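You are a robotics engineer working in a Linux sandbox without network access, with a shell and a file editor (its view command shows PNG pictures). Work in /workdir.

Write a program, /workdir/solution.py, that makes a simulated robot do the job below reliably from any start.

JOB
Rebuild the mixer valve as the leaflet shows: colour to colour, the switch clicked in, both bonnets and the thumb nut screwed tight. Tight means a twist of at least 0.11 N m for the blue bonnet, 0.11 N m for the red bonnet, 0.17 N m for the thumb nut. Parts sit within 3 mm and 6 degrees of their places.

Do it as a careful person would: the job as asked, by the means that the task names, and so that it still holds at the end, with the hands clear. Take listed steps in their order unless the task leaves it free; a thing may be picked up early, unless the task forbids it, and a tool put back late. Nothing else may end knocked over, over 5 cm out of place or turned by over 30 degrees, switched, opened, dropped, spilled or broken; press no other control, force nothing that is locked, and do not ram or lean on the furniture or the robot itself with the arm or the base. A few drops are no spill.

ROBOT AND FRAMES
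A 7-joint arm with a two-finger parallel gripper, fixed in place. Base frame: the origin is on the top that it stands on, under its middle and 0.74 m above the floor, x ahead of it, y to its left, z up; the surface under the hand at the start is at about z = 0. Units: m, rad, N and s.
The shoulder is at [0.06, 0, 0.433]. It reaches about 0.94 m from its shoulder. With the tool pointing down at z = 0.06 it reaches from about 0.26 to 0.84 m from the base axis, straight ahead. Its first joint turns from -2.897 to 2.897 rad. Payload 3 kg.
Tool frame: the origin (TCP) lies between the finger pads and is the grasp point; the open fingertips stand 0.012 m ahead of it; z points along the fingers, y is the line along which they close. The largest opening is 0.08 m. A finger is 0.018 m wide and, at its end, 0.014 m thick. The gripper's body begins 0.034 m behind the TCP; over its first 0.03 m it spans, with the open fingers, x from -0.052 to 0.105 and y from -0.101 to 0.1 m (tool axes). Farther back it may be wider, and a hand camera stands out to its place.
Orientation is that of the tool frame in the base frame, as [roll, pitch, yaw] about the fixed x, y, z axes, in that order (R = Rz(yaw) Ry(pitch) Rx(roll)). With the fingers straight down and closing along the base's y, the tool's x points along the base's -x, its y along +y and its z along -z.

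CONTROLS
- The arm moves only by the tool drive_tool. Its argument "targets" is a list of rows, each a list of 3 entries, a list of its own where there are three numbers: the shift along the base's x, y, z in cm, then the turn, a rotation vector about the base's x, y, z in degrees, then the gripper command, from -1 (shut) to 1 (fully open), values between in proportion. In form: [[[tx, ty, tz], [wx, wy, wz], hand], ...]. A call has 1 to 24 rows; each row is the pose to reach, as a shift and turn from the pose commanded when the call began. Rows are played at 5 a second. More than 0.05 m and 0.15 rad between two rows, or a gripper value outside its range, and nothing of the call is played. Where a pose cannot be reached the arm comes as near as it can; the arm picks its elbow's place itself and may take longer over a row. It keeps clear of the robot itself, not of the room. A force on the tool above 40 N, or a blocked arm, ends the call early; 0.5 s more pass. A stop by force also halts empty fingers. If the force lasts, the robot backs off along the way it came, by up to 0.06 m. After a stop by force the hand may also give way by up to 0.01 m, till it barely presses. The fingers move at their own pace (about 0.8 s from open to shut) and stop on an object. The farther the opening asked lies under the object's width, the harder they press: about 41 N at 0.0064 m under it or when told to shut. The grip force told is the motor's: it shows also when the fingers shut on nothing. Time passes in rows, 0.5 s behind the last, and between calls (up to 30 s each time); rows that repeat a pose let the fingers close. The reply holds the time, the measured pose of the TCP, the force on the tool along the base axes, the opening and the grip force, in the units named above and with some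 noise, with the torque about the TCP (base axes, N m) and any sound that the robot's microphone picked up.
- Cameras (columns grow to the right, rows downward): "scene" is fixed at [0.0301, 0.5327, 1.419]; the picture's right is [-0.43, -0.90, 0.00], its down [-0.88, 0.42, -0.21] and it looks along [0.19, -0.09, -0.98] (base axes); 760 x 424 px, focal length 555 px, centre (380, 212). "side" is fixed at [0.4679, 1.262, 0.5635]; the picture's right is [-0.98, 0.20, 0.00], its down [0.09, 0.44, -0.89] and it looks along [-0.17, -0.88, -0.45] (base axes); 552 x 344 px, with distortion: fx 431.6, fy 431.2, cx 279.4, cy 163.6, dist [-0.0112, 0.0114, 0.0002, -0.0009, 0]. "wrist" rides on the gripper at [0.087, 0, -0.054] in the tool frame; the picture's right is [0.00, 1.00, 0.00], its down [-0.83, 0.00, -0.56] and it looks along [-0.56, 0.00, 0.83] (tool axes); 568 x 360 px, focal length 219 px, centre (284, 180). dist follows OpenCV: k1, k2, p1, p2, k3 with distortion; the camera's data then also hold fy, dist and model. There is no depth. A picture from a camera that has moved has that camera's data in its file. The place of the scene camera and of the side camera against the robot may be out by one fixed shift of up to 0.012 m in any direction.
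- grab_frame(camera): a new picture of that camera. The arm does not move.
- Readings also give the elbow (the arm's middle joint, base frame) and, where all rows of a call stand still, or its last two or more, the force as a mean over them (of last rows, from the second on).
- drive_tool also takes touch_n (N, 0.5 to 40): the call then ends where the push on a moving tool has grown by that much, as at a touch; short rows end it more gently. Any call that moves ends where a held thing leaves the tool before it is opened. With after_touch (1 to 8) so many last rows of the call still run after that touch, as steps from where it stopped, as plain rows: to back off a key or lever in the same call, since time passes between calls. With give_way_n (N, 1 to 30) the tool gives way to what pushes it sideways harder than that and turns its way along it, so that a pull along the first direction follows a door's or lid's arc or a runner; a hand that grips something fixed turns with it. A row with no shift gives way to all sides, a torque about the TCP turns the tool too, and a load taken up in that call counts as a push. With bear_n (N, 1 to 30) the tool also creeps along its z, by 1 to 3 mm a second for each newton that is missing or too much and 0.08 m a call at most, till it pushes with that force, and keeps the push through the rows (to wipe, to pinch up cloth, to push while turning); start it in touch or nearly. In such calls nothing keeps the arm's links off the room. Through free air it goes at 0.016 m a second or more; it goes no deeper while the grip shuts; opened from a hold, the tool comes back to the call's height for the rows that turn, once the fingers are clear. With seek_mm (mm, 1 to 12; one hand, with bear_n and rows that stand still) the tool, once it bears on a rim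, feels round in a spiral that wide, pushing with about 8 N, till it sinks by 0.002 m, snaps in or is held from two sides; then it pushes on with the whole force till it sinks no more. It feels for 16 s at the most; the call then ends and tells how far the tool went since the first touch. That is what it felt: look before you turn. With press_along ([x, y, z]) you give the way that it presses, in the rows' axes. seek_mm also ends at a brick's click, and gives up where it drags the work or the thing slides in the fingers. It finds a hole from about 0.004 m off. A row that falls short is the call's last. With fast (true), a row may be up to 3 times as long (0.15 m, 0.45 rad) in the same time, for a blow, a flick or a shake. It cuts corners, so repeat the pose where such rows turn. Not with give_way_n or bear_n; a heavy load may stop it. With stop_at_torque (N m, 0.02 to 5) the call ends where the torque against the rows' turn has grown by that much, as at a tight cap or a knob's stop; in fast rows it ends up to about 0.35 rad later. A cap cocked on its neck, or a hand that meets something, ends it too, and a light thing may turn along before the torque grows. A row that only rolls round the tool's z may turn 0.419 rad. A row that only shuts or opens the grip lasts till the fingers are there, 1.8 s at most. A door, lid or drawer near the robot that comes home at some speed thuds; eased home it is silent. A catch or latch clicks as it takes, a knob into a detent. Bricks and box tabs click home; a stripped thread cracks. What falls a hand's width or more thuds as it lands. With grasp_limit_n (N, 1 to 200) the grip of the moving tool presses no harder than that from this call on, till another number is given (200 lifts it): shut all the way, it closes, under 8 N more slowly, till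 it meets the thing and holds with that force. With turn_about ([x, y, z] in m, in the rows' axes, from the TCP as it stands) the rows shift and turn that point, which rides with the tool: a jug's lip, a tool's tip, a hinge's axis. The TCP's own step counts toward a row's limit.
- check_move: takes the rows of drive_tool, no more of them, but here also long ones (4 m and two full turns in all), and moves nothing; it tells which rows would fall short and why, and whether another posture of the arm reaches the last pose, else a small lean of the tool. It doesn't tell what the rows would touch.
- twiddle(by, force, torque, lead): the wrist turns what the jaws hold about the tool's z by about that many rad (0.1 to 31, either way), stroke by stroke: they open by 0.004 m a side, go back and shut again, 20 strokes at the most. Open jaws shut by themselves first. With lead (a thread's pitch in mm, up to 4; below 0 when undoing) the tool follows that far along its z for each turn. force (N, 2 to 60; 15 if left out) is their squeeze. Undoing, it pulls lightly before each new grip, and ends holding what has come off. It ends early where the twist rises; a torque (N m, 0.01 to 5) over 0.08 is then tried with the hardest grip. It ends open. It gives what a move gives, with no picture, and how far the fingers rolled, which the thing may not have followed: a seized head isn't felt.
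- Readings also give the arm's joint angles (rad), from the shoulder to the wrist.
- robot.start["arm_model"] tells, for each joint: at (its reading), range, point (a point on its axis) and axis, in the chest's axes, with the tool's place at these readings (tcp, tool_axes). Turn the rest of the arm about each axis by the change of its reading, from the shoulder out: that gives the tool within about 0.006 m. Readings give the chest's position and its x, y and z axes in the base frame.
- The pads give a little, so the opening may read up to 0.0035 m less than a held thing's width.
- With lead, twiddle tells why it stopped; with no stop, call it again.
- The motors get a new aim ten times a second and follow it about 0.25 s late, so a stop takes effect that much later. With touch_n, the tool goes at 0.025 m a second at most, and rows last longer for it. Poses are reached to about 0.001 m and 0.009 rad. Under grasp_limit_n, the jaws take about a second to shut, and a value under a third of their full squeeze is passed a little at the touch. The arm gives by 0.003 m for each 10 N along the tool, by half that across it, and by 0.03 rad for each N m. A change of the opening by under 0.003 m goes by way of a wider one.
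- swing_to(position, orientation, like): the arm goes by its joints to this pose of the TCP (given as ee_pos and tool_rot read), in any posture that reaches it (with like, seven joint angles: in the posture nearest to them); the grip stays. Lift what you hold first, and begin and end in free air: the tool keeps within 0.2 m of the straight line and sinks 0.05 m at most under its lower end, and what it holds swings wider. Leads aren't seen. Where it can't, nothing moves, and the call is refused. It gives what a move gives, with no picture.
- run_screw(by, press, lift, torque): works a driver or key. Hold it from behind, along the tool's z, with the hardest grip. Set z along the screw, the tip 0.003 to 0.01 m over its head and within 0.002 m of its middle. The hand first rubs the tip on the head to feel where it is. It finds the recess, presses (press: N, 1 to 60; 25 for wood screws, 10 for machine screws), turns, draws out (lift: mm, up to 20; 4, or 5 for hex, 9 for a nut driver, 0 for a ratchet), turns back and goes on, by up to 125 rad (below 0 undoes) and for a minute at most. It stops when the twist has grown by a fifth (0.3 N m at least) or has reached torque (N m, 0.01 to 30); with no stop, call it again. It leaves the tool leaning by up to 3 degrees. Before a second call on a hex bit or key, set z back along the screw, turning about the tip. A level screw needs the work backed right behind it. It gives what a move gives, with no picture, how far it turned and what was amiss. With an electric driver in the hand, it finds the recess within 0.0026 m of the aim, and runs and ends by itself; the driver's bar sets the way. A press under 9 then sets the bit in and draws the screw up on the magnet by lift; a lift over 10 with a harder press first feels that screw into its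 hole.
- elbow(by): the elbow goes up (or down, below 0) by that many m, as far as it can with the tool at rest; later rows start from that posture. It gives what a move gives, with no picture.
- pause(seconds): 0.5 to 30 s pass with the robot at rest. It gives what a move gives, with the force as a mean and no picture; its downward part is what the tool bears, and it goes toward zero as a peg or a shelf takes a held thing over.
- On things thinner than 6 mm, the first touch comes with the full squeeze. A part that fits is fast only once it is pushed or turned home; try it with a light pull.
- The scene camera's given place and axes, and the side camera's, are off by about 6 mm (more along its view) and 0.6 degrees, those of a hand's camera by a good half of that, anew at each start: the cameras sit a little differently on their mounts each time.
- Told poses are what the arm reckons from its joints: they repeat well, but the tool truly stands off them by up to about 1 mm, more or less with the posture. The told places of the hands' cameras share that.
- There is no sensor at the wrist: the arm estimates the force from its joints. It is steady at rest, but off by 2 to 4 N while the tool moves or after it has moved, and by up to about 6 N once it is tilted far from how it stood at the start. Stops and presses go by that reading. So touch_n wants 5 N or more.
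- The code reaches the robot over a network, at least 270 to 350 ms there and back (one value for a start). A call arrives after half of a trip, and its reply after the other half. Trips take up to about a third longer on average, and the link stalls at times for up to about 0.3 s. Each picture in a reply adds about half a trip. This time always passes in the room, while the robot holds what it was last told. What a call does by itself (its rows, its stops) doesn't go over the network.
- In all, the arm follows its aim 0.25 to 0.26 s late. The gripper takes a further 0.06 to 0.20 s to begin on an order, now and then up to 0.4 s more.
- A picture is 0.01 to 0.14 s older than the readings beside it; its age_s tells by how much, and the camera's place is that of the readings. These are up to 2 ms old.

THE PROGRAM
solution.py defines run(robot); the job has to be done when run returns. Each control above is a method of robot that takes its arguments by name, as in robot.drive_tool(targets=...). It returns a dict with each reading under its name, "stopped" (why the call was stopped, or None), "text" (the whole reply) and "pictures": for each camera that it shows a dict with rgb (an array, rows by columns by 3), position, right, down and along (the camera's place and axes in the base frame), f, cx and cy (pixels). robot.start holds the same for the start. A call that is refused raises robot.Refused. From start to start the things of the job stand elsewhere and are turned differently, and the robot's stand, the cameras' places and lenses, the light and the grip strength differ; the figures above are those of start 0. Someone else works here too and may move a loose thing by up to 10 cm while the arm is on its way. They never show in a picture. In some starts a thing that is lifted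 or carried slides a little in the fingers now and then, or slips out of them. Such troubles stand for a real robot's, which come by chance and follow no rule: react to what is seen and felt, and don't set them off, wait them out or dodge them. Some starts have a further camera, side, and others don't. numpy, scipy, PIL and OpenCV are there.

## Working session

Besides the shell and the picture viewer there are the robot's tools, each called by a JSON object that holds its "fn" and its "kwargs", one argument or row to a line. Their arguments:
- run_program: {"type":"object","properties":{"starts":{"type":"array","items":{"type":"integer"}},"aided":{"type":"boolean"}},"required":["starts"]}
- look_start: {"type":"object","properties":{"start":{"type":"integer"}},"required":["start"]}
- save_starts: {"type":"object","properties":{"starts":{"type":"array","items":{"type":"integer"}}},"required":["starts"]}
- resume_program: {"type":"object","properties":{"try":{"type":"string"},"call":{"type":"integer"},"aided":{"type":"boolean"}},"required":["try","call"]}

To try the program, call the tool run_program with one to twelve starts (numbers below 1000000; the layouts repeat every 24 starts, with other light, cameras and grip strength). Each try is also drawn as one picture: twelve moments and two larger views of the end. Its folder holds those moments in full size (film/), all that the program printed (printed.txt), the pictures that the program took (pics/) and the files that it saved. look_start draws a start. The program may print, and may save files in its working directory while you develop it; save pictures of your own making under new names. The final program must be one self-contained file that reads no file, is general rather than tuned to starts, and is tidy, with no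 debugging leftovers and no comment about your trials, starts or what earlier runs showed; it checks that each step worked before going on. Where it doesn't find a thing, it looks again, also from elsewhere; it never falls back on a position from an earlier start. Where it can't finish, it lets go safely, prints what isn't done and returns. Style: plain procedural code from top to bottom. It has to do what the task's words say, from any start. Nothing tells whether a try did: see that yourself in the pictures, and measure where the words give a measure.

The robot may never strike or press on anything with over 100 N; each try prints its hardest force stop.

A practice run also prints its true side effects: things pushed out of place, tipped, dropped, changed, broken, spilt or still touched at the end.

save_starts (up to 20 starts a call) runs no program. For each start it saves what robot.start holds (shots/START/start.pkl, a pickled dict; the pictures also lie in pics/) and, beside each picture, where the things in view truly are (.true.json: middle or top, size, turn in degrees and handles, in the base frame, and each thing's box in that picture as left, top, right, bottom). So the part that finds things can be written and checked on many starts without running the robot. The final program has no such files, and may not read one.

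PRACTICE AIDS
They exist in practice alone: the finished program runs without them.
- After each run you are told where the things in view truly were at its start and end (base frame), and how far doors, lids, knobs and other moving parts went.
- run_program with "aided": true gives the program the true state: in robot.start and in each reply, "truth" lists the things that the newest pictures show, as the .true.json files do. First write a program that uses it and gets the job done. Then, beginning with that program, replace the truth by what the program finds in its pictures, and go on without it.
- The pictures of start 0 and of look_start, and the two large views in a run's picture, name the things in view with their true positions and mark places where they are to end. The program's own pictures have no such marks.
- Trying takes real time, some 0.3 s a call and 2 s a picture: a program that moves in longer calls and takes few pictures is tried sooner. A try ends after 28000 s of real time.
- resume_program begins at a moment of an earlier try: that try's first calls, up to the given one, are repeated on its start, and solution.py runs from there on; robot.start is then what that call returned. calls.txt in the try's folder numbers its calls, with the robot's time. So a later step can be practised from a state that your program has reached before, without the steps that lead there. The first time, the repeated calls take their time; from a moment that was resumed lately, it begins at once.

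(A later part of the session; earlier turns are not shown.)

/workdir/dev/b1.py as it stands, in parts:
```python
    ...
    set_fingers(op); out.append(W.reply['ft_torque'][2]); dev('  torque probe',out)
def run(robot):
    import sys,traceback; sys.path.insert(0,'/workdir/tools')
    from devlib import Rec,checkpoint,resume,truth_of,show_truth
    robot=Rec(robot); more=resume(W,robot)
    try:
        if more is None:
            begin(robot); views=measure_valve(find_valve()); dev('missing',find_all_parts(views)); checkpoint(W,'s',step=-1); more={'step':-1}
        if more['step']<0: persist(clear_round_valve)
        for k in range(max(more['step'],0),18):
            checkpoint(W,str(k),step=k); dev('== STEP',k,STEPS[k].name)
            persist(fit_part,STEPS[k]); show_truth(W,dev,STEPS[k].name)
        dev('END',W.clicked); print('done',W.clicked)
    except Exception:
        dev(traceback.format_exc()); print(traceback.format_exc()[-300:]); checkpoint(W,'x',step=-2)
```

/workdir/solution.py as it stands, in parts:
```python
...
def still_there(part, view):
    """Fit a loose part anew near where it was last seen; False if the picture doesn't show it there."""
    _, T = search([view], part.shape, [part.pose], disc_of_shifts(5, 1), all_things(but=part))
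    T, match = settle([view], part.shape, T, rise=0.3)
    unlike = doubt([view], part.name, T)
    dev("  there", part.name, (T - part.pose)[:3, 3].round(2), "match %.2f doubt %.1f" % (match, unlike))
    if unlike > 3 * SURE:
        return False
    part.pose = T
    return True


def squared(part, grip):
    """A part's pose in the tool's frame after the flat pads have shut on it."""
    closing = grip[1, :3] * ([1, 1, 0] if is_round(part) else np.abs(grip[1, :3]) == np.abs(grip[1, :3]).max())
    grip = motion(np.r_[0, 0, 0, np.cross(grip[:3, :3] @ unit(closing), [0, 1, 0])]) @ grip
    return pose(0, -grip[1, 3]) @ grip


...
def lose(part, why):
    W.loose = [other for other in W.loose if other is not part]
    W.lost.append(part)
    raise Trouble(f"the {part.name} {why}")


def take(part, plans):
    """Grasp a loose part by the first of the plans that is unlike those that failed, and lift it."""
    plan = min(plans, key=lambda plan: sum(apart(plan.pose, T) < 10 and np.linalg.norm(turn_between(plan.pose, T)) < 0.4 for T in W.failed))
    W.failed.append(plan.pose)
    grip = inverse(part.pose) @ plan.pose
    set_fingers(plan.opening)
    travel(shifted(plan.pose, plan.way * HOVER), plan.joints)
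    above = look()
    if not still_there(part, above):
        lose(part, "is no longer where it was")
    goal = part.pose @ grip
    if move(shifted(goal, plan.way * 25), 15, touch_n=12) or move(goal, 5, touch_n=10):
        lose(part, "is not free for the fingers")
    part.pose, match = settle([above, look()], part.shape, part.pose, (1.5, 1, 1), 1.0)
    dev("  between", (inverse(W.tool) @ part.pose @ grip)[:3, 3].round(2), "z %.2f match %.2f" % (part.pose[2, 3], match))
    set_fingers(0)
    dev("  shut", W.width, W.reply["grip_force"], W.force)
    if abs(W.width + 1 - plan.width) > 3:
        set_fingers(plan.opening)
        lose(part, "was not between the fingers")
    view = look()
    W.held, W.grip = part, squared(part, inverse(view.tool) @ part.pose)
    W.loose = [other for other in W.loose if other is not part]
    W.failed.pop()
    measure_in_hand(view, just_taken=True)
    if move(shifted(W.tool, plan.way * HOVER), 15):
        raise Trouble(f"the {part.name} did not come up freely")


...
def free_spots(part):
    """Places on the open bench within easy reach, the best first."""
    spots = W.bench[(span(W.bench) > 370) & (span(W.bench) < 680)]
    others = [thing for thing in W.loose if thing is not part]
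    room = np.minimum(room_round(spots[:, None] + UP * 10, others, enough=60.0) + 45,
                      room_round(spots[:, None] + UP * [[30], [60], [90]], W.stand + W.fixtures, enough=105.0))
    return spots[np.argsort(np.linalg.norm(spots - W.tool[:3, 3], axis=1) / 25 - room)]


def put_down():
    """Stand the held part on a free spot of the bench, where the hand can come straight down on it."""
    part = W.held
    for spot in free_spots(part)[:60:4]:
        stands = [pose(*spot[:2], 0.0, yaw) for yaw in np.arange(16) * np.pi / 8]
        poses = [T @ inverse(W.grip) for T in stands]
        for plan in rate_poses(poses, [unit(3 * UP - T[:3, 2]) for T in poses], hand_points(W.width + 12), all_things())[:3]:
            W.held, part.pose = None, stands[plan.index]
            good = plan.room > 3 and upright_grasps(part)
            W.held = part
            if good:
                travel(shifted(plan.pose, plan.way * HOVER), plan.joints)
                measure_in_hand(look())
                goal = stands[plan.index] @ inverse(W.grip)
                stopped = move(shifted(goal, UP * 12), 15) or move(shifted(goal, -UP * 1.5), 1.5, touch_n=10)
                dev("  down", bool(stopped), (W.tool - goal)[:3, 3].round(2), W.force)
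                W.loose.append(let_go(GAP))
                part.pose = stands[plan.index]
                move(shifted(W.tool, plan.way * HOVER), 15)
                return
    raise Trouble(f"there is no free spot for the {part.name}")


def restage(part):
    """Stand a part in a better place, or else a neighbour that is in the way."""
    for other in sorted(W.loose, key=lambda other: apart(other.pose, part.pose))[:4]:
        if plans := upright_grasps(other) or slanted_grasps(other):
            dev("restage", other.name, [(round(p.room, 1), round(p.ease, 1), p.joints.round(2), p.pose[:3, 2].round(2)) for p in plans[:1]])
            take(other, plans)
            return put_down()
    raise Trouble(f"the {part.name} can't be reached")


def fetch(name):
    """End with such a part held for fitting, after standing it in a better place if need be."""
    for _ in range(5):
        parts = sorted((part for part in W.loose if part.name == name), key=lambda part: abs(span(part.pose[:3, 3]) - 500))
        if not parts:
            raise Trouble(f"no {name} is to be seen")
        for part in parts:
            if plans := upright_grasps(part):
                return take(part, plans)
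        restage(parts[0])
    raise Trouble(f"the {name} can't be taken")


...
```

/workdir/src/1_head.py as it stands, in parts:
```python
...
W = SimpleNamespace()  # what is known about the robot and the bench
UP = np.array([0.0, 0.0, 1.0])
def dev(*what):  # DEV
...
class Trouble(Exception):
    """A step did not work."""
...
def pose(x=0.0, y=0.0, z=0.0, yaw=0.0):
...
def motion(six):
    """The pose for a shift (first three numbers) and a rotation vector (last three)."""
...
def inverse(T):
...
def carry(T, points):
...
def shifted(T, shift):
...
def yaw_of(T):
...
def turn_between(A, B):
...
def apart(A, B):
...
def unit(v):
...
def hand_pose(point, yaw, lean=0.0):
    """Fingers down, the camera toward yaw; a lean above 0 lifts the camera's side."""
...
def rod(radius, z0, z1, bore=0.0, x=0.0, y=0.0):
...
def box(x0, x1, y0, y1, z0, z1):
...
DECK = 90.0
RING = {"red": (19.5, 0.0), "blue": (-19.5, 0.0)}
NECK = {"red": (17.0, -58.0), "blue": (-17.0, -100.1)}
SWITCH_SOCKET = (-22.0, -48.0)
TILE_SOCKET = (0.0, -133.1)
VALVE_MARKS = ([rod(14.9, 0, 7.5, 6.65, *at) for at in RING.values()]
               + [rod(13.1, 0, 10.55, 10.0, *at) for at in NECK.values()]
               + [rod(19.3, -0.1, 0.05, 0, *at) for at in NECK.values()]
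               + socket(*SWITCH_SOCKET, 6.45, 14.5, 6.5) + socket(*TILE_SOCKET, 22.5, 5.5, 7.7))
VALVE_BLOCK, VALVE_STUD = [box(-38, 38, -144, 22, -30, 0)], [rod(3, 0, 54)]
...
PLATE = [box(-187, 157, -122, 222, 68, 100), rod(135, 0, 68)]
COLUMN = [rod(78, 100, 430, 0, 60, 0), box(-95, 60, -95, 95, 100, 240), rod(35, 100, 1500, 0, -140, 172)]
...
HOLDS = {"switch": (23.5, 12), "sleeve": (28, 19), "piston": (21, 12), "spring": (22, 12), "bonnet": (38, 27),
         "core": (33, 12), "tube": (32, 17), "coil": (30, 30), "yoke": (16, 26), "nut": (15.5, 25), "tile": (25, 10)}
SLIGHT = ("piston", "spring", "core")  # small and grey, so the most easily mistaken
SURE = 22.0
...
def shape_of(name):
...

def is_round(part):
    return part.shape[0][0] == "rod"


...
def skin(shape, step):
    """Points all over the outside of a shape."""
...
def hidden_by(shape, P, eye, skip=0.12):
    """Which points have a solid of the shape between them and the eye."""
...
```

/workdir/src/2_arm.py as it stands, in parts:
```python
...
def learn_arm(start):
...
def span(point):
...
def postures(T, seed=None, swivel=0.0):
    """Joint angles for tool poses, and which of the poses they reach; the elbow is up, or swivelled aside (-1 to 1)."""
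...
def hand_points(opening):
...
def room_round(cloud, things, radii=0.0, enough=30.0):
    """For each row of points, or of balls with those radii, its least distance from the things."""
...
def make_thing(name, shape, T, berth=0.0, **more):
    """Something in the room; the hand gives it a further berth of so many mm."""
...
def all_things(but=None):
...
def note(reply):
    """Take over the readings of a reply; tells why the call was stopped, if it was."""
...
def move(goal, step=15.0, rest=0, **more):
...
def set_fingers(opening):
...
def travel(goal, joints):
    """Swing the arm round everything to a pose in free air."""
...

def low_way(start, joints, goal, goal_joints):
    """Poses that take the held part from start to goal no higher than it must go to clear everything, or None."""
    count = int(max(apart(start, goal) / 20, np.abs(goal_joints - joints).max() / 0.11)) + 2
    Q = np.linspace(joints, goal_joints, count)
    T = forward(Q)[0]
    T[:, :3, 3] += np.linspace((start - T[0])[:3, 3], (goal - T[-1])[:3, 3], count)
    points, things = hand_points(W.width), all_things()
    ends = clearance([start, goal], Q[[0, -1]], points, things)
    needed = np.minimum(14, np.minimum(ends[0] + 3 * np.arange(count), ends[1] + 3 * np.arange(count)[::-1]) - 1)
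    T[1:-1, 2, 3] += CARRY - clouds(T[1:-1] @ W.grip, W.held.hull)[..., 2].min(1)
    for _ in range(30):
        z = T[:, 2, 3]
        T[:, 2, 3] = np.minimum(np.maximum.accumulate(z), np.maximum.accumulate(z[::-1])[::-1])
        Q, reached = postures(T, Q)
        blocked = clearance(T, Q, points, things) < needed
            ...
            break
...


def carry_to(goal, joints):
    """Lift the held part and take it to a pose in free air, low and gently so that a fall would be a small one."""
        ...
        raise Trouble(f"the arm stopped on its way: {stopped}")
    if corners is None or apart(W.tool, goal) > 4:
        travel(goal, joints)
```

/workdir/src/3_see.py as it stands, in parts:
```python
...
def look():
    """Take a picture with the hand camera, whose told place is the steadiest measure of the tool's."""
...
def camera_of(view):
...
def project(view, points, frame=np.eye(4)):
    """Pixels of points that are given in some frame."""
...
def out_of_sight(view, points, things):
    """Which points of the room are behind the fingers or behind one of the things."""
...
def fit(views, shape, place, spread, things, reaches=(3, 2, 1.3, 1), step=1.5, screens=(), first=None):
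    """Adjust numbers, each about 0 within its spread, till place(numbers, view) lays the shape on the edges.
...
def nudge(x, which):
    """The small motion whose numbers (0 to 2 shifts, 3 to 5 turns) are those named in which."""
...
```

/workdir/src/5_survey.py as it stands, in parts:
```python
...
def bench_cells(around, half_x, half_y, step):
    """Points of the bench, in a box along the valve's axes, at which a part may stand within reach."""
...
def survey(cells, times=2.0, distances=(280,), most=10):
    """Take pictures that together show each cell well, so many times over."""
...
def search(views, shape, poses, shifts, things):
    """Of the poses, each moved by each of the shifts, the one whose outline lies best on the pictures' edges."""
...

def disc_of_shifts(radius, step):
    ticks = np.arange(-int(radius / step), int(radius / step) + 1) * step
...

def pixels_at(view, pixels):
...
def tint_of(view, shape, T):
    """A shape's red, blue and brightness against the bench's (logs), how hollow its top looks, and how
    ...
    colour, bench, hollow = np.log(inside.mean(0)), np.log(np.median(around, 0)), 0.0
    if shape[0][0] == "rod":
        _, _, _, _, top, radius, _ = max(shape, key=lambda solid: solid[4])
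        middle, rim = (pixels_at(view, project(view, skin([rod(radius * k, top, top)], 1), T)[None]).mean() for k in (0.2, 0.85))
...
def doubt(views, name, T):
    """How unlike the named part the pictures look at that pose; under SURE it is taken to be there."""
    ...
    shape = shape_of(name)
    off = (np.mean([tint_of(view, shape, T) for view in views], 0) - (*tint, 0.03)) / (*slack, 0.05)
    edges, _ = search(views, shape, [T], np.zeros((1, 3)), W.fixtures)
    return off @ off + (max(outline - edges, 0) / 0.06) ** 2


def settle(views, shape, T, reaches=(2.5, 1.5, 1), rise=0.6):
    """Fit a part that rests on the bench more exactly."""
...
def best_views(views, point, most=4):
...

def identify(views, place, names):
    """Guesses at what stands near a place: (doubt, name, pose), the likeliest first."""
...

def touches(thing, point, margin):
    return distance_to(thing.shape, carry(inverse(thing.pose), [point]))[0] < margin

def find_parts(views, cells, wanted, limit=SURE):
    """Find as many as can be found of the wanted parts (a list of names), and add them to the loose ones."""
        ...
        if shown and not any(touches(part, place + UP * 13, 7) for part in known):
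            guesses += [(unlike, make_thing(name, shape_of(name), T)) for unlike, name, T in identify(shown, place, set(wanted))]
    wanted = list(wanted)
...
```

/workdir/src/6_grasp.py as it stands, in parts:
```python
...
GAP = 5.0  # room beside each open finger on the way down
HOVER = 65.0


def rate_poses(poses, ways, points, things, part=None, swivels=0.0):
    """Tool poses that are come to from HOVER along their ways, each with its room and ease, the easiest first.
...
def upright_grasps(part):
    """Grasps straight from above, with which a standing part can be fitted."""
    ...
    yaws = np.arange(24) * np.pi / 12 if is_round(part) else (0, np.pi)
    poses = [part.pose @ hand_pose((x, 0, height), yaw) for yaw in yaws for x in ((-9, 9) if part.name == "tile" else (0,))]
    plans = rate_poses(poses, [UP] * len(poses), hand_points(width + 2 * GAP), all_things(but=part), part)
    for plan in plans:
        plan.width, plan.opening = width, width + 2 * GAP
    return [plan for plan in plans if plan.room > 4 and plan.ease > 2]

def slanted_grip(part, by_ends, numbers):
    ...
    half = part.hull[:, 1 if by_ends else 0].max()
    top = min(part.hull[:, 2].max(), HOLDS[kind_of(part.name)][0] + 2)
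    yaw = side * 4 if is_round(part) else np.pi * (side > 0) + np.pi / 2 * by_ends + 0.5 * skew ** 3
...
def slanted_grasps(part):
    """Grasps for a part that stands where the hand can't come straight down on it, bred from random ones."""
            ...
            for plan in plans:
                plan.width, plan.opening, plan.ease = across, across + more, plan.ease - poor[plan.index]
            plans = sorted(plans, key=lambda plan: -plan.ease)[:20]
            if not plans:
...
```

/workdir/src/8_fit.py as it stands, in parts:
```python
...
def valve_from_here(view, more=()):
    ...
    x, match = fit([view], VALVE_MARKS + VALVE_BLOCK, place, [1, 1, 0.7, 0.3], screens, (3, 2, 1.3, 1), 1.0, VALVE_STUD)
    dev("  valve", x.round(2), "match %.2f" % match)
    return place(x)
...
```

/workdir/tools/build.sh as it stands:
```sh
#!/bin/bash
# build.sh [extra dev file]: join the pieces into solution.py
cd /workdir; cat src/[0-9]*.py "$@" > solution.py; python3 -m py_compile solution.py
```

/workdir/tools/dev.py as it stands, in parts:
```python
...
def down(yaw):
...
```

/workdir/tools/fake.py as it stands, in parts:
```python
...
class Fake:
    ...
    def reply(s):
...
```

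View /workdir/tmp/a.png

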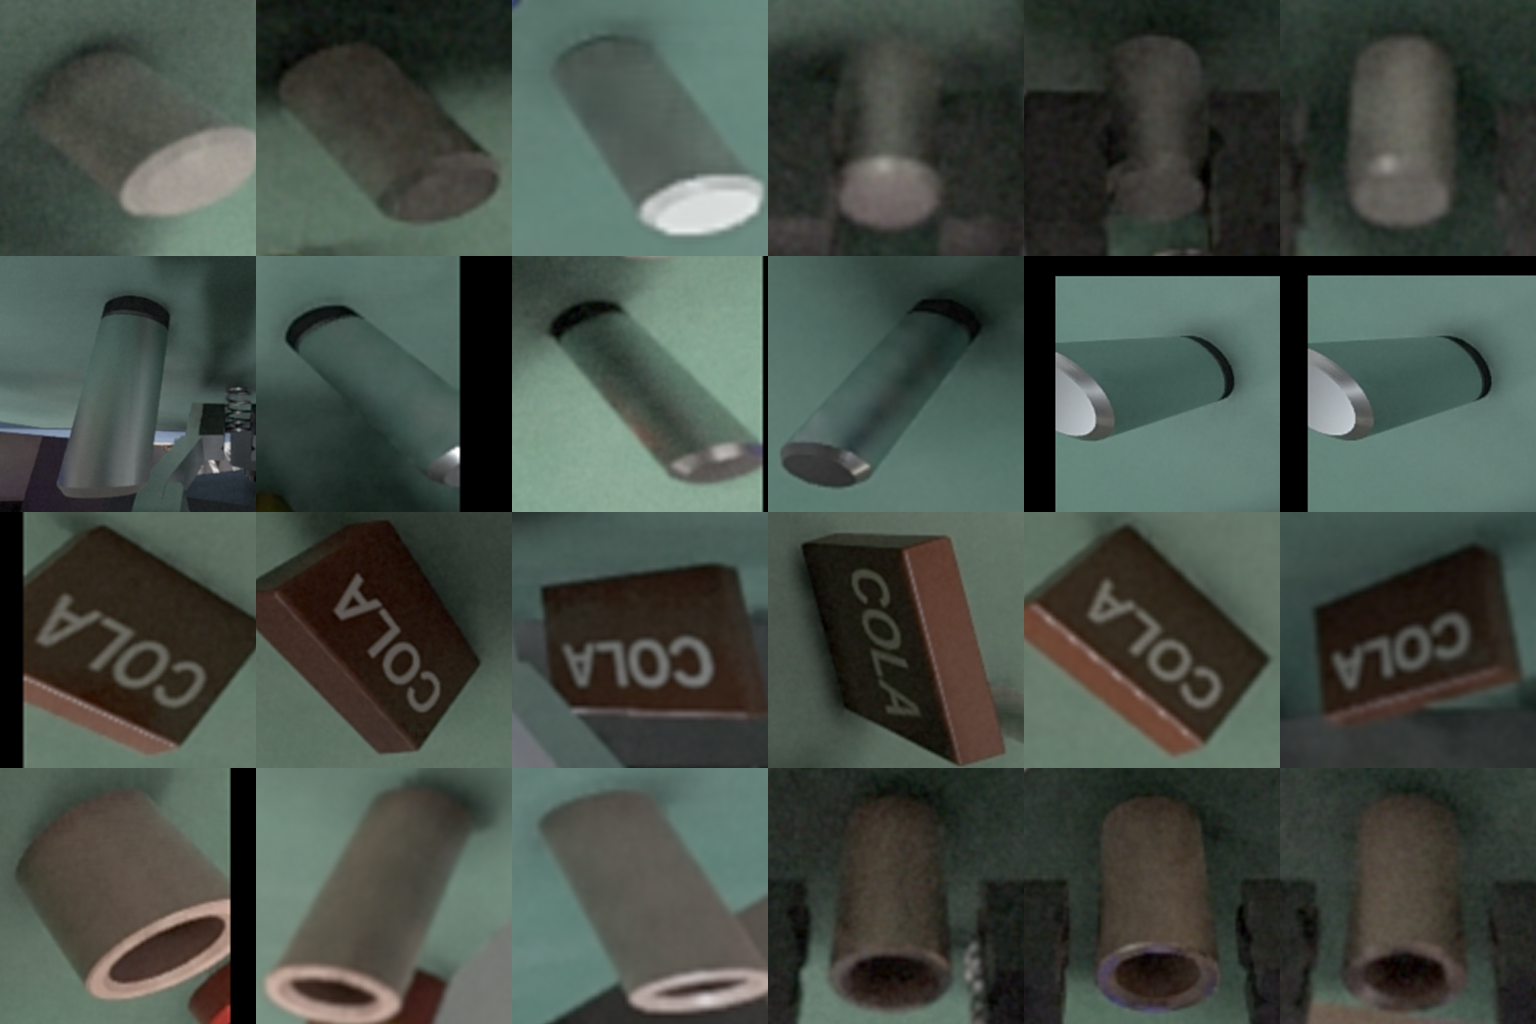

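```bash
cd /workdir && cp -r src tmp/src_old && python3 - <<'E'
import re
def sub(path,old,new,count=1):
    s=open(path).read(); assert old in s,(path,old); open(path,'w').write(s.replace(old,new,count))

# ---- head
sub('src/1_head.py','''SLIGHT = ("piston", "spring", "core")''','''# Where the outline doesn't tell which end is up: a pale patch of the part and a dark one.
MARKS = {"switch": ([box(-2.5, 2.5, -2, 2, 23, 23)], [box(-12, -7, -4, 4, 22, 22), box(7, 12, -4, 4, 22, 22)]),
         "core": ([rod(6, 26.5, 28)], [rod(6, 0.5, 2)]),
         "tile": ([box(-16, 16, y, y, 15, 22) for y in (-5, 5)], [box(-16, 16, y, y, 6, 12) for y in (-5, 5)])}
SLIGHT = ("piston", "spring", "core")''')
sub('src/1_head.py','''def is_round(part):
    return part.shape[0][0] == "rod"
''','''def is_round(shape):
    return shape[0][0] == "rod"


def stands(T):
    return T[2, 2] > 0.9


def resting(shape, T):
    """The pose, turned like T, in which a shape rests on the bench over the origin."""
    hull = carry(T, skin(shape, 3))
    return shifted(T, -np.r_[(hull.min(0) + hull.max(0))[:2] / 2, hull[:, 2].min()])


def rests_of(shape):
    """The ways in which a shape may rest: upright, upside down, and on each kind of side."""
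    rests = [np.eye(4), resting(shape, motion([0, 0, 0, 0, np.pi, 0]))]
    for axis in np.eye(3)[is_round(shape):2] if False else np.eye(3)[int(is_round(shape)):2]:
        lying = [resting(shape, motion([0, 0, 0, *axis * (np.pi / 2 + tilt)])) for tilt in (0, 0.085)]
        rests.append(min(lying, key=lambda T: carry(T, skin(shape, 3))[:, 2].mean()))
    return rests
'''.replace("np.eye(3)[is_round(shape):2] if False else ",""))
for f in ('src/6_grasp.py','src/7_take.py'):
    s=open(f).read().replace('is_round(part)','is_round(part.shape)'); open(f,'w').write(s)

# ---- survey
sub('src/5_survey.py','''    if shape[0][0] == "rod":
        _, _, _, _, top''','''    if is_round(shape) and stands(T):
        _, _, _, _, top''')
sub('src/5_survey.py','''    off = (np.mean([tint_of(view, shape, T) for view in views], 0) - (*tint, 0.03)) / (*slack, 0.05)
''','''    off = (np.mean([tint_of(view, shape, T) for view in views], 0) - (*tint, 0.03)) / (*slack, 0.05)
    if not stands(T):  # other faces of it are in the light
        off *= (0.6, 0.6, 0.5, 0, 1)
''')
sub('src/5_survey.py','def settle(views, shape, T, reaches=(2.5, 1.5, 1), rise=0.6):','def settle(views, shape, T, reaches=(2.5, 1.5, 1), rise=0.4):')
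s=open('src/5_survey.py').read()
a=s.index('def identify('); b=s.index('def touches(')
s=s[:a]+'''def mark_contrast(views, name, T):
    """How much paler (a log) the pictures show a part's pale patch than its dark one."""
    contrasts = []
    for view in views:
        eye, levels = carry(inverse(T), camera_of(view)[:3, 3]), []
        for patch in MARKS[name]:
            points = skin(patch, 1)
            points = points[~hidden_by(shape_of(name), points, eye) & ~out_of_sight(view, carry(T, points), W.fixtures)]
            if len(points):
                levels.append(np.log(pixels_at(view, project(view, points, T)[None]).mean()))
        contrasts += [levels[0] - levels[1]] if len(levels) == 2 else []
    return sum(contrasts) / (len(contrasts) + 0.5)


def right_way_round(views, name, T):
    """A part's pose, or that pose with the part's ends changed over, whichever the pictures bear out."""
    shape = shape_of(name)
    other = settle(views, shape, T @ motion([0, 0, skin(shape, 1e4)[:, 2].max(), 0, np.pi, 0]))[0]
    if name in MARKS:
        return max((T, other), key=lambda T: mark_contrast(views, name, T))
    return other if stands(other) and len(shape) == 1 else T


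def identify(views, place, names, fallen):
    """Guesses at what stands near a place, or has fallen there: (doubt, name, pose), the likeliest first."""
    guesses = []
    for name in names:
        shape = shape_of(name)
        for rest in rests_of(shape) if fallen else [np.eye(4)]:
            yaws = np.arange(0, 6.2, 0.26) if abs(rest[2, 2]) < 0.5 else [0] if is_round(shape) else np.arange(0, 3.1, 0.26)
            shifts = disc_of_shifts(min(np.abs(carry(rest, skin(shape, 1e4))[:, :2]).max(), 20) + 6, 2)
            _, T = search(views[:3], shape, [pose(*place, yaw) @ rest for yaw in yaws], shifts, [])
            guesses.append((doubt(views, name, T), name, T))
    settled = [(name, settle(views, shape_of(name), T)[0]) for unlike, name, T in sorted(guesses, key=lambda g: g[0])[:3] if unlike < 4 * SURE]
    if fallen:
        settled = [(name, right_way_round(views, name, T)) for name, T in settled]
    return sorted([(doubt(views, name, T), name, T) for name, T in settled], key=lambda g: g[0])


'''+s[b:]
s=s.replace('def find_parts(views, cells, wanted, limit=SURE):','def find_parts(views, cells, wanted, limit=SURE, fallen=False):').replace('identify(shown, place, set(wanted))','identify(shown, place, set(wanted), fallen)')
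open('src/5_survey.py','w').write(s)

# ---- grasps
sub('src/6_grasp.py','for x in ((-9, 9) if part.name','for x in ((-11, 11) if part.name')
sub('src/6_grasp.py','''HOVER = 65.0
''','''HOVER = 65.0
LEANS = (-0.54, 0.88)  # how far the hand can lean either way with its fingertips at the bench
''')
sub('src/6_grasp.py','''        plan.width, plan.opening = width, width + 2 * GAP
''','''        plan.width, plan.opening, plan.rest = width, width + 2 * GAP, np.eye(4)
''')
sub('src/6_grasp.py','''                plan.width, plan.opening, plan.ease = across, across + more, plan.ease - poor[plan.index]
''','''                plan.width, plan.opening, plan.rest = across, across + more, np.eye(4)
                plan.ease -= poor[plan.index]
''')
open('src/6_grasp.py','a').write('''def low_grip(part, yaw, lean, tipping):
    """A grip across the middle of a fallen part: the tool's pose, and how the part is to rest when it is put down."""
    hull = carry(part.pose, part.hull)
    T = hand_pose((hull.min(0) + hull.max(0)) / 2, yaw, lean) @ pose(0, 0, -9 if tipping else -7)
    turn = motion([0, 0, 0, *T[:3, 1] * -np.sign(lean) * np.pi / 2 * tipping])
    for up in (UP, turn[2, :3]):
        tips = carry(T, [(-9, 0, 12), (9, 0, 12)])
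        T = shifted(T, up * max(0, (hull @ up).min() + 2 - (tips @ up).min()))
    return T, resting(part.shape, turn @ part.pose)


def low_grasps(part, tipping):
    """Grasps for a fallen part: to tip it a quarter turn toward upright, or only to take it elsewhere."""
    level_axis = part.pose[:3, 0 if abs(part.pose[2, 2]) > 0.7 else 2]
    count = 12 if is_round(part.shape) and abs(part.pose[2, 2]) > 0.7 else 4
    choices = []
    for yaw in np.arctan2(level_axis[1], level_axis[0]) + np.arange(count) * 2 * np.pi / count:
        for lean in LEANS if tipping else (-0.45, -0.2, 0, 0.25, 0.5, 0.75):
            T, rest = low_grip(part, yaw, lean, tipping)
            width = np.ptp(carry(inverse(T) @ part.pose, part.hull)[:, 1])
            if width < 60:
                choices.append((T, rest, width))
    gain = max(rest[2, 2] for _, rest, _ in choices)
    found = []
    for T, rest, width in choices:
        if rest[2, 2] > gain - 0.5:
            swivels = np.array([0, -0.3, 0.3, -0.7, 0.7])
            for plan in rate_poses([T] * 5, [unit(UP - 2 * T[:3, 2])] * 5, hand_points(width + 2 * GAP), all_things(but=part), part, swivels)[:1]:
                plan.width, plan.opening, plan.rest = width, width + 2 * GAP, rest
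                found.append(plan)
    return sorted((plan for plan in found if plan.room > (3 if tipping else 0.5)), key=lambda plan: -plan.ease)


def useful_grasps(part):
    """Grasps with which a part can be fitted, or stood up if it has fallen."""
    return upright_grasps(part) if stands(part.pose) else low_grasps(part, True)


def any_grasps(part):
    return useful_grasps(part) or (slanted_grasps(part) if stands(part.pose) else low_grasps(part, False))


''')
E
cat > src/7_take.py <<'E'
# ---------------------------------------------------------------- taking and putting down

def without(things, thing):
    return [other for other in things if other is not thing]


def still_there(part, view):
    """Fit a loose part anew near where it was last seen; False if the picture doesn't show it there."""
    _, T = search([view], part.shape, [part.pose], disc_of_shifts(5, 1), all_things(but=part))
    T, match = settle([view], part.shape, T, rise=0.1)
    unlike = doubt([view], part.name, T)
    dev("  there", part.name, (T - part.pose)[:3, 3].round(2), "match %.2f doubt %.1f" % (match, unlike))
    if unlike > 3 * SURE:
        return False
    part.pose = T
    return True


def squared(part, grip):
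    """A part's pose in the tool's frame after the flat pads have shut on it."""
    closing = grip[1, :3]
    keep = (1, 1, 0) if is_round(part.shape) and abs(closing[2]) < 0.7 else np.abs(closing) == np.abs(closing).max()
    grip = motion(np.r_[0, 0, 0, np.cross(grip[:3, :3] @ unit(closing * keep), [0, 1, 0])]) @ grip
    return pose(0, -carry(grip, [0, 0, part.hull[:, 2].max() / 2])[1]) @ grip


def measure_in_hand(view, spread):
    """Fit the held part's pose in the fingers, within the spread of shifts along the tool's axes."""
    def place(x, view):
        return view.tool @ nudge(x, range(3)) @ W.grip

    x, match = fit([view], W.held.shape, place, spread, all_things(), (2.5, 1.5, 1, 1), 0.7)
    W.grip = nudge(x, range(3)) @ W.grip
    dev("  in hand", x, "match %.2f" % match, "foot", W.grip[:3, 3], "axis", W.grip[:2, 2] * 100)


def lose(part, why):
    W.loose = without(W.loose, part)
    W.lost.append(part)
    raise Trouble(f"the {part.name} {why}")


def approach(plans):
    """Go over a part by the first of the plans that is unlike those that failed, and give that plan."""
    def failures(plan):
        return sum(apart(plan.pose, T) < 10 and np.linalg.norm(turn_between(plan.pose, T)) < 0.4 for T in W.failed)

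    for _ in range(4):
        plan = min(plans, key=failures)
        W.failed.append(plan.pose)
        set_fingers(plan.opening)
        try:
            travel(shifted(plan.pose, plan.way * HOVER), plan.joints)
            return plan
        except NoWay as refusal:
            last = refusal
    raise last


def take(part, plans):
    """Shut the fingers on a loose part."""
    plan = approach(plans)
    grip, above = inverse(part.pose) @ plan.pose, look()
    if not still_there(part, above):
        lose(part, "is no longer where it was")
    goal, W.way_out = part.pose @ grip, plan.way * HOVER
    if move(shifted(goal, plan.way * 25), 15, touch_n=12) or move(goal, 5, touch_n=10):
        lose(part, "is not free for the fingers")
    part.pose, match = settle([above, look()], part.shape, part.pose, (1.5, 1, 1), 0.15)
    dev("  between", (inverse(W.tool) @ part.pose @ grip)[:3, 3].round(2), "z %.2f match %.2f" % (part.pose[2, 3], match))
    set_fingers(0)
    dev("  shut", W.width, W.reply["grip_force"], W.force)
    if not (plan.width - 4 if stands(part.pose) else 3) < W.width < plan.width + 2:
        set_fingers(plan.opening)
        lose(part, "was not between the fingers")
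    view = look()
    W.held, W.grip, W.rest = part, squared(part, inverse(view.tool) @ part.pose), plan.rest
    W.taken_at = W.reply["time_s"]  # DEV
    W.loose = without(W.loose, part)
    W.failed.pop()
    measure_in_hand(view, (0.7, 1, 0.1))


def let_go(room=3.0):
    part, W.held = W.held, None
    part.pose = W.tool @ W.grip
    set_fingers(W.width + 1 + 2 * room)
    return part


def free_spots():
    """Places on the open bench within easy reach, the best first."""
    spots = W.bench[(span(W.bench) > 370) & (span(W.bench) < 680)]
    room = np.minimum(room_round(spots[:, None] + UP * 10, W.loose, enough=60.0) + 45,
                      room_round(spots[:, None] + UP * [[30], [60], [90]], W.stand + W.fixtures, enough=105.0))
    return spots[np.argsort(np.linalg.norm(spots - W.tool[:3, 3], axis=1) / 25 - room)]


def plan_putting_down():
    """Where and how to put the held part down so that it can be taken up well: the hand's plan and the part's pose."""
    part, tool = W.held, W.rest @ inverse(W.grip)
    lean = np.arctan2(tool[2, 0], -tool[2, 2])
    tool = motion([0, 0, 0, *tool[:3, 1] * (np.clip(lean, *LEANS) - lean)]) @ tool  # it drops the last few degrees by itself
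    tool = shifted(tool, -UP * carry(tool @ W.grip, part.hull)[:, 2].min())
    for spot in free_spots()[:120:4]:
        places = np.array([pose(*spot[:2], 0.0, yaw) for yaw in np.arange(16) * np.pi / 8])
        poses = places @ tool
        for plan in rate_poses(poses, unit(3 * UP - poses[:, :3, 2]), hand_points(W.width + 12), all_things())[:5]:
            W.held, part.pose = None, places[plan.index] @ W.rest
            good = plan.room > 3 and useful_grasps(part)
            W.held = part
            if good:
                return plan, part.pose
    raise Trouble(f"there is no free spot for the {part.name}")


def put_down():
    """Put the held part on a free spot of the bench, by touch."""
    plan, T = plan_putting_down()
    carry_to(shifted(plan.pose, plan.way * HOVER), plan.joints)
    stopped = move(shifted(plan.pose, UP * 14), 15, touch_n=15) or move(shifted(plan.pose, -UP * 1.5), 2, touch_n=10)
    dev("  down", bool(stopped), (W.tool - plan.pose)[:3, 3].round(2), W.force)
    part = let_go(GAP)
    part.pose = T
    W.loose.append(part)
    move(shifted(W.tool, plan.way * HOVER), 15)


def find_again(around):
    """Look for the lost parts near a point, then farther afield; also for neighbours that they may have knocked."""
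    for half, distance in ((120, 200), (250, 240), (600, 260)):
        views = survey(bench_cells(around, half, half, 25), 3.0 if half < 200 else 2.0, (distance,), 16)
        knocked = [part for part in W.loose if len(shown := best_views(views, part.pose[:3, 3])) > 1
                   and doubt(shown, part.name, part.pose) > 2 * SURE]
        for part in knocked:
            W.loose = without(W.loose, part)
        count = len(W.loose)  # DEV
        missing = find_parts(views, bench_cells(around, half, half, 4), [part.name for part in W.lost + knocked], fallen=True)
        dev("  found", [(p.name, p.pose[:3, 3], p.pose[:3, 2], round(p.unlike, 1)) for p in W.loose[count:]], "knocked", [p.name for p in knocked], "missing", missing, [(round(u, 1), p.name, p.pose[:3, 3].round(), p.pose[:3, 2]) for u, p in sorted(W.guesses, key=lambda g: g[0])[:4]])
        lost, W.lost = W.lost, []
        for parts, known in ((knocked, W.loose), (lost, W.lost)):
            for part in parts:
                if part.name in missing:
                    missing.remove(part.name)
                    known.append(part)
        if not W.lost:
            return
    raise Trouble(f"the {W.lost[0].name} is not to be found")


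def restage(part):
    """Stand a part up or put it in a better place, or else move a neighbour that is in the way."""
    for other in sorted(W.loose, key=lambda other: apart(other.pose, part.pose))[:4]:
        if plans := any_grasps(other):
            dev("restage", other.name, [(round(p.room, 1), round(p.ease, 1), p.joints.round(2), p.pose[:3, 2].round(2), p.rest[:3, 2]) for p in plans[:1]])
            fallen = not stands(other.pose)
            take(other, plans)
            put_down()
            if fallen:
                W.loose = without(W.loose, other)
                W.lost.append(other)
                find_again(other.pose[:3, 3])
            return
    raise Trouble(f"the {part.name} can't be reached")


def fetch(name):
    """End with such a part held for fitting, after standing it up or in a better place if need be."""
    for _ in range(8):
        parts = sorted((part for part in W.loose if part.name == name), key=lambda part: abs(span(part.pose[:3, 3]) - 500))
        if not parts:
            raise Trouble(f"no {name} is to be seen")
        for part in parts:
            if stands(part.pose) and (plans := upright_grasps(part)):
                return take(part, plans)
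        restage(parts[0])
    raise Trouble(f"the {name} can't be taken")


E
```

```text
(no output)
```

```bash
cd /workdir && python3 - <<'E'
s=open('src/5_survey.py').read()
a=s.index('def mark_contrast('); b=s.index('def touches(')
s=s[:a]+'''def mark_contrast(views, name, T):
    """How much paler (a log) the pictures show a part's pale patch than its dark one."""
    contrasts = []
    for view in views:
        eye, levels = carry(inverse(T), camera_of(view)[:3, 3]), []
        for patch in MARKS.get(name, ()):
            points = skin(patch, 1)
            points = points[~hidden_by(shape_of(name), points, eye) & ~out_of_sight(view, carry(T, points), W.fixtures)]
            if len(points):
                levels.append(np.log(pixels_at(view, project(view, points, T)[None]).mean()))
        contrasts += [levels[0] - levels[1]] if len(levels) == 2 else []
    return sum(contrasts) / (len(contrasts) + 0.5)


def search_near(views, shape, place, rest):
    """The best score and pose for a shape that rests in a given way near a place."""
    yaws = np.arange(0, 6.2, 0.26) if abs(rest[2, 2]) < 0.5 else [0] if is_round(shape) else np.arange(0, 3.1, 0.26)
    shifts = disc_of_shifts(min(np.abs(carry(rest, skin(shape, 1e4))[:, :2]).max(), 20) + 6, 2)
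    return search(views[:3], shape, [pose(*place, yaw) @ rest for yaw in yaws], shifts, [])


def search_fallen(views, name, place):
    """The likeliest pose near a place for a part that may have come to rest on any side."""
    shape = shape_of(name)
    either_end_up = len(shape) == 1 and name not in MARKS
    found = [search_near(views, shape, place, rest) for rest in rests_of(shape) if rest[2, 2] > -0.5 or not either_end_up]
    poses = [T for score, T in found if score > 0.75 * max(score for score, _ in found) - 0.01]
    for T in [T for T in poses if abs(T[2, 2]) < 0.5]:
        middle = carry(T, [0, 0, height_of(shape) / 2]) * [1, 1, 0]
        poses.append(pose(*middle, np.pi) @ shifted(T, -middle))
    poses = [settle(views, shape, T)[0] for T in poses]
    return max(poses, key=lambda T: outline_score(views, shape, T) + 0.3 * mark_contrast(views, name, T))


def identify(views, place, names, fallen):
    """Guesses at what stands near a place, or has fallen there: (doubt, name, pose), the likeliest first."""
    guesses = []
    for name in names:
        T = search_fallen(views, name, place) if fallen else search_near(views, shape_of(name), place, np.eye(4))[1]
        guesses.append((doubt(views, name, T), name, T))
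    settled = [(name, settle(views, shape_of(name), T)[0]) for unlike, name, T in sorted(guesses, key=lambda g: g[0])[:3] if unlike < 4 * SURE]
    return sorted([(doubt(views, name, T), name, T) for name, T in settled], key=lambda g: g[0])


'''+s[b:]
s=s.replace('''    edges, _ = search(views, shape, [T], np.zeros((1, 3)), W.fixtures)
    return off @ off + (max(outline - edges, 0) / 0.06) ** 2''','''    return off @ off + (max(outline - outline_score(views, shape, T), 0) / 0.06) ** 2''')
s=s.replace('''def disc_of_shifts(''','''def outline_score(views, shape, T):
    return search(views, shape, [T], np.zeros((1, 3)), W.fixtures)[0]


def disc_of_shifts(''')
open('src/5_survey.py','w').write(s)
s=open('src/1_head.py').read()
s=s.replace('''def stands(T):''','''def height_of(shape):
    return skin(shape, 1e4)[:, 2].max()


def stands(T):''')
open('src/1_head.py','w').write(s)
s=open('src/7_take.py').read()
s=s.replace("part.hull[:, 2].max() / 2","height_of(part.shape) / 2")
open('src/7_take.py','w').write(s)
s=open('src/6_grasp.py').read()
s=s.replace("min(part.hull[:, 2].max(), HOLDS","min(height_of(part.shape), HOLDS")
open('src/6_grasp.py','w').write(s)
E
cat > src/8_fit.py <<'E'
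# ---------------------------------------------------------------- fitting

def step_for(name, at, enter, end, rest=None, pitch=0.0, torque=0.0):
    """A part, its place on the valve, and the heights of its foot as it enters, as it ends, and as it is first let go."""
    return SimpleNamespace(name=name, at=at, enter=enter, end=end, rest=end if rest is None else rest, pitch=pitch, torque=torque)


STEPS = ([step_for("switch", SWITCH_SOCKET, 7, 0)]
         + [step_for("sleeve", at, 10.6, 0) for at in NECK.values()]
         + [step_for("piston", at, 30, 0, 22) for at in NECK.values()]
         + [step_for("spring", at, 30, 18, 21) for at in NECK.values()]
         + [step_for(f"{colour} bonnet", at, 36, 3, 10, 2.0, 0.15) for colour, at in NECK.items()]
         + [step_for("core", at, 8, 0) for at in RING.values()]
         + [step_for("tube", at, 30, 8) for at in RING.values()]
         + [step_for(f"{colour} coil", at, 46, 8) for colour, at in RING.items()]
         + [step_for("yoke", (0, 0), 44, 28), step_for("nut", (0, 0), 54, 45, 52, 1.25, 0.21), step_for("tile", TILE_SOCKET, 8, 0)])


def seats_of(step):
    """The poses in the valve's frame that a part may end in."""
    yaws = np.arange(12) * np.pi / 6 if is_round(shape_of(step.name)) else np.array([0, np.pi]) + np.pi / 2 * (step.name == "switch")
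    return [pose(*step.at, step.end, yaw) for yaw in yaws]


def valve_from_here(view, more=()):
    """The valve's pose as this picture shows it, which takes out the arm's error in this posture."""
    def place(x, view=None):
        return W.valve.pose @ nudge(x, (0, 1, 2, 5))

    screens = W.fitted + list(more) + ([make_thing("held", W.held.shape, view.tool @ W.grip)] if W.held else [])
    x, match = fit([view], VALVE_MARKS + VALVE_BLOCK, place, [1, 1, 0.1, 0.3], screens, (3, 2, 1.3, 1), 1.0, VALVE_STUD)
    dev("  valve", x.round(2), "match %.2f" % match)
    return place(x)


def bring_over(step):
    """Carry the held part over its place; gives the pose in the valve's frame that it is to end in."""
    part, seats = W.held, seats_of(step)
    poses = [shifted(W.valve.pose @ seat @ inverse(W.grip), UP * (step.rest - step.end)) for seat in seats]
    W.held = None
    plans = rate_poses(poses, [UP] * len(poses), hand_points(W.width + 7), all_things())
    W.held = part
    dev("  plans", [(p.index, round(p.room, 1), round(p.ease, 1)) for p in plans[:4]])
    if not plans:
        raise Trouble(f"the arm can't hold the {part.name} over its place")
    hover = shifted(plans[0].pose, UP * (step.enter - step.rest + 16))
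    carry_to(hover, postures([hover], plans[0].joints)[0][0])
    return seats[plans[0].index]


def lower(step, seat):
    """Line the held part up by sight and let it down by touch; tells whether it went in."""
    view = look()
    measure_in_hand(view, (0.1, 0.3, 0.7))
    home = shifted(valve_from_here(view) @ seat @ inverse(W.grip), -UP * step.end)
    lowest = step.rest - 6
    if step.rest > step.end and not step.torque:  # the part is let fall into the sleeve, and the fingers stay above that
        lowest = max(lowest, step.enter + 13 - W.grip[2, 3])
    if step.name == "switch":  # a stop by force can pull it out of its catch again
        lowest = 2.5
    W.way_out = UP * HOVER
    move(shifted(home, UP * (step.enter + 4)), 6, touch_n=12)
    for feel in (True, True, False):
        stopped = move(shifted(home, UP * lowest), 1.5, touch_n=10)
        dev("  lower", step.name, bool(stopped), W.tool[:3, :3].T @ (W.tool - home)[:3, 3] * [1, 1, -1], W.force)
        if feel and (W.tool - home)[2, 3] > max(step.rest, lowest) + 3:
            move(W.aim, rest=3, bear_n=8, seek_mm=4)
            dev("  seek", W.tool[:3, :3].T @ (W.tool - home)[:3, 3] * [1, 1, -1], W.force, W.reply["stopped"])
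            home[:2, 3] = W.tool[:2, 3]
            if step.name != "switch":
                continue
        if (W.tool - home)[2, 3] <= max(step.rest, lowest) + 3:
            return True
    move(shifted(home, UP * (step.enter + 16)), 6)
    return False


def click_in():
    """Push the switch on till its catch is heard to take."""
    start = W.aim
    for depth in np.arange(2, 12, 1.0):
        if not W.clicked:
            move(shifted(start, -UP * depth), 1, rest=1)
    dev("  click", W.clicked, (W.aim - start)[2, 3], W.force)
    if not W.clicked:
        raise Trouble("the switch did not click in")


def holds_twist(torque):
    """Give the screwed part a short turn with the full grip; tells whether it resisted with more than that torque."""
    start, opening = W.aim, W.opening
    move(start @ pose(yaw=-0.2))
    set_fingers(0)
    twists = [W.reply["ft_torque"][2]]
    for turn in np.arange(-0.1, 0.31, 0.1):
        if twists[-1] - twists[0] < 2 * torque:
            move(start @ pose(yaw=turn), rest=2)
            twists.append(W.reply["ft_torque"][2])
    set_fingers(opening)
    twists.append(W.reply["ft_torque"][2])
    dev("  twists", twists)
    return np.mean(twists[1:-1][-3:]) - (twists[0] + twists[-1]) / 2 > torque


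def screw_tight(step, axis):
    """Turn what stands between the fingers down its thread till it is tight."""
    top, turned, whole = W.tool[2, 3], 0.0, (step.rest - step.end) / step.pitch * 2 * np.pi
    for turn in [2.5] + [10] * 8:
        stopped = note(W.robot.twiddle(by=turn, force=15, torque=step.torque, lead=step.pitch))
        W.opening, turned = W.width, turned + abs(W.reply["fingers rolled"])
        look()
        dev("  twiddle", bool(stopped), W.tool[:2, 3] - axis, "down %.2f" % (top - W.tool[2, 3]), W.force, W.width, "turned %.1f" % turned, "q7 %.2f" % W.joints[6])
        move(hand_pose((*axis, top - min(turned, 0.9 * whole) * step.pitch / 2 / np.pi), yaw_of(W.tool)))
        if (stopped or turned > 1.2 * whole) and holds_twist(step.torque):
            return
    raise Trouble(f"the {step.name} does not screw tight")


def check_seat(step, part, seat):
    """Look whether a part that was let go sits in its place."""
    view = look()
    part.pose = valve_from_here(view, [make_thing("part", part.shape, W.valve.pose @ seat)]) @ seat

    def place(x, view=None):
        return part.pose @ nudge(x, range(6))

    x, match = fit([view], part.shape, place, [0.5, 0.5, 2, 3, 3, 1], all_things(), (3, 2, 1.3, 1), 0.7)
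    dev("  seat", step.name, x.round(2), "match %.2f" % match)
    part.pose = W.valve.pose @ seat


def fit_part(step):
    fetch(step.name)
    seat = bring_over(step)
    if not any(lower(step, seat) for _ in range(2)):
        raise Trouble(f"the {step.name} does not go in")
    if step.name == "switch":
        click_in()
    if step.torque:
        part, W.held = W.held, None
        screw_tight(step, carry(W.tool @ W.grip, [0, 0, 0])[:2])
    else:
        part = let_go()
    move(shifted(W.tool, UP * 35), 12)
    check_seat(step, part, seat)
    W.fitted.append(part)
    move(shifted(W.tool, UP * 30), 15)


E
cat > src/9_run.py <<'E'
# ---------------------------------------------------------------- the job

def begin(robot):
    W.robot, W.mount_error, W.bias, W.opening, W.held, W.clicked = robot, np.eye(4), np.zeros(3), 80.0, None, False
    W.stand = [make_thing("plate", PLATE, np.eye(4), 2), make_thing("column", COLUMN, np.eye(4), 2)]
    W.fixtures, W.fitted, W.loose, W.lost, W.failed = [], [], [], [], []
    W.way_out = np.zeros(3)
    learn_arm(robot.start)
    note(robot.start)


def back_off():
    """Put down what the hand still holds, or else open it and lift it clear."""
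    if W.held is not None:
        return put_down()
    for _ in range(2):
        set_fingers(max(W.opening, 12))
    move(shifted(W.tool, unit(2 * UP - W.tool[:3, 2]) * 50), 12, touch_n=15)


def persist(action, *arguments):
    """Try something again and again, each time after clearing up what went wrong."""
    for attempt in range(6):
        try:
            if attempt:
                back_off()
            if W.lost:
                find_again(W.lost[0].pose[:3, 3])
            return action(*arguments)
        except Trouble as trouble:
            print(trouble)
            dev("TROUBLE", trouble)
            last = trouble
            if "not to be found" in str(trouble): break  # DEV
    raise last


def clear_round_valve():
    """Move those parts away from the valve that would be out of reach once it is built up."""
    finished = [make_thing(step.name, shape_of(step.name), W.valve.pose @ seats_of(step)[0]) for step in STEPS]
    for part in [part for part in W.loose if touches(W.valve, part.pose[:3, 3] + UP * DECK, 115)]:
        loose, W.loose, W.fitted = W.loose, [], finished
        boxed_in = not useful_grasps(part)
        W.loose, W.fitted = loose, []
        if boxed_in and part.name != "switch" and (plans := any_grasps(part)):
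            dev("clear", part.name)
            take(part, plans)
            put_down()


E
python3 - <<'E'
s=open('/workdir/src/2_arm.py').read()
s=s.replace('''    if corners is None or apart(W.tool, goal) > 4:
        travel(goal, joints)
''','''    dev("  carried", (W.tool - goal)[:3, 3], W.joints - joints)
    if corners is None or apart(W.tool, goal) > 4:
        travel(goal, joints)

''').replace("\n\n\n\ndef low_way","\n\n\ndef low_way")
open('/workdir/src/2_arm.py','w').write(s)
s=open('/workdir/dev/b1.py').read()
open('/workdir/dev/b1.py','w').write(s[s.index('def run('):])
E
cat dev/b1.py | head -3; tools/build.sh dev/b1.py; tail -5 runs/021_start4/calls.txt | cut -c1-200
```

```text
def run(robot):
    import sys,traceback; sys.path.insert(0,'/workdir/tools')
    from devlib import Rec,checkpoint,resume,truth_of,show_truth
534 1224.5 s drive_tool
535 1225.7 s drive_tool
536 1227.1 s drive_tool
537 1227.4 s grab_frame
538 1229.1 s drive_tool
```

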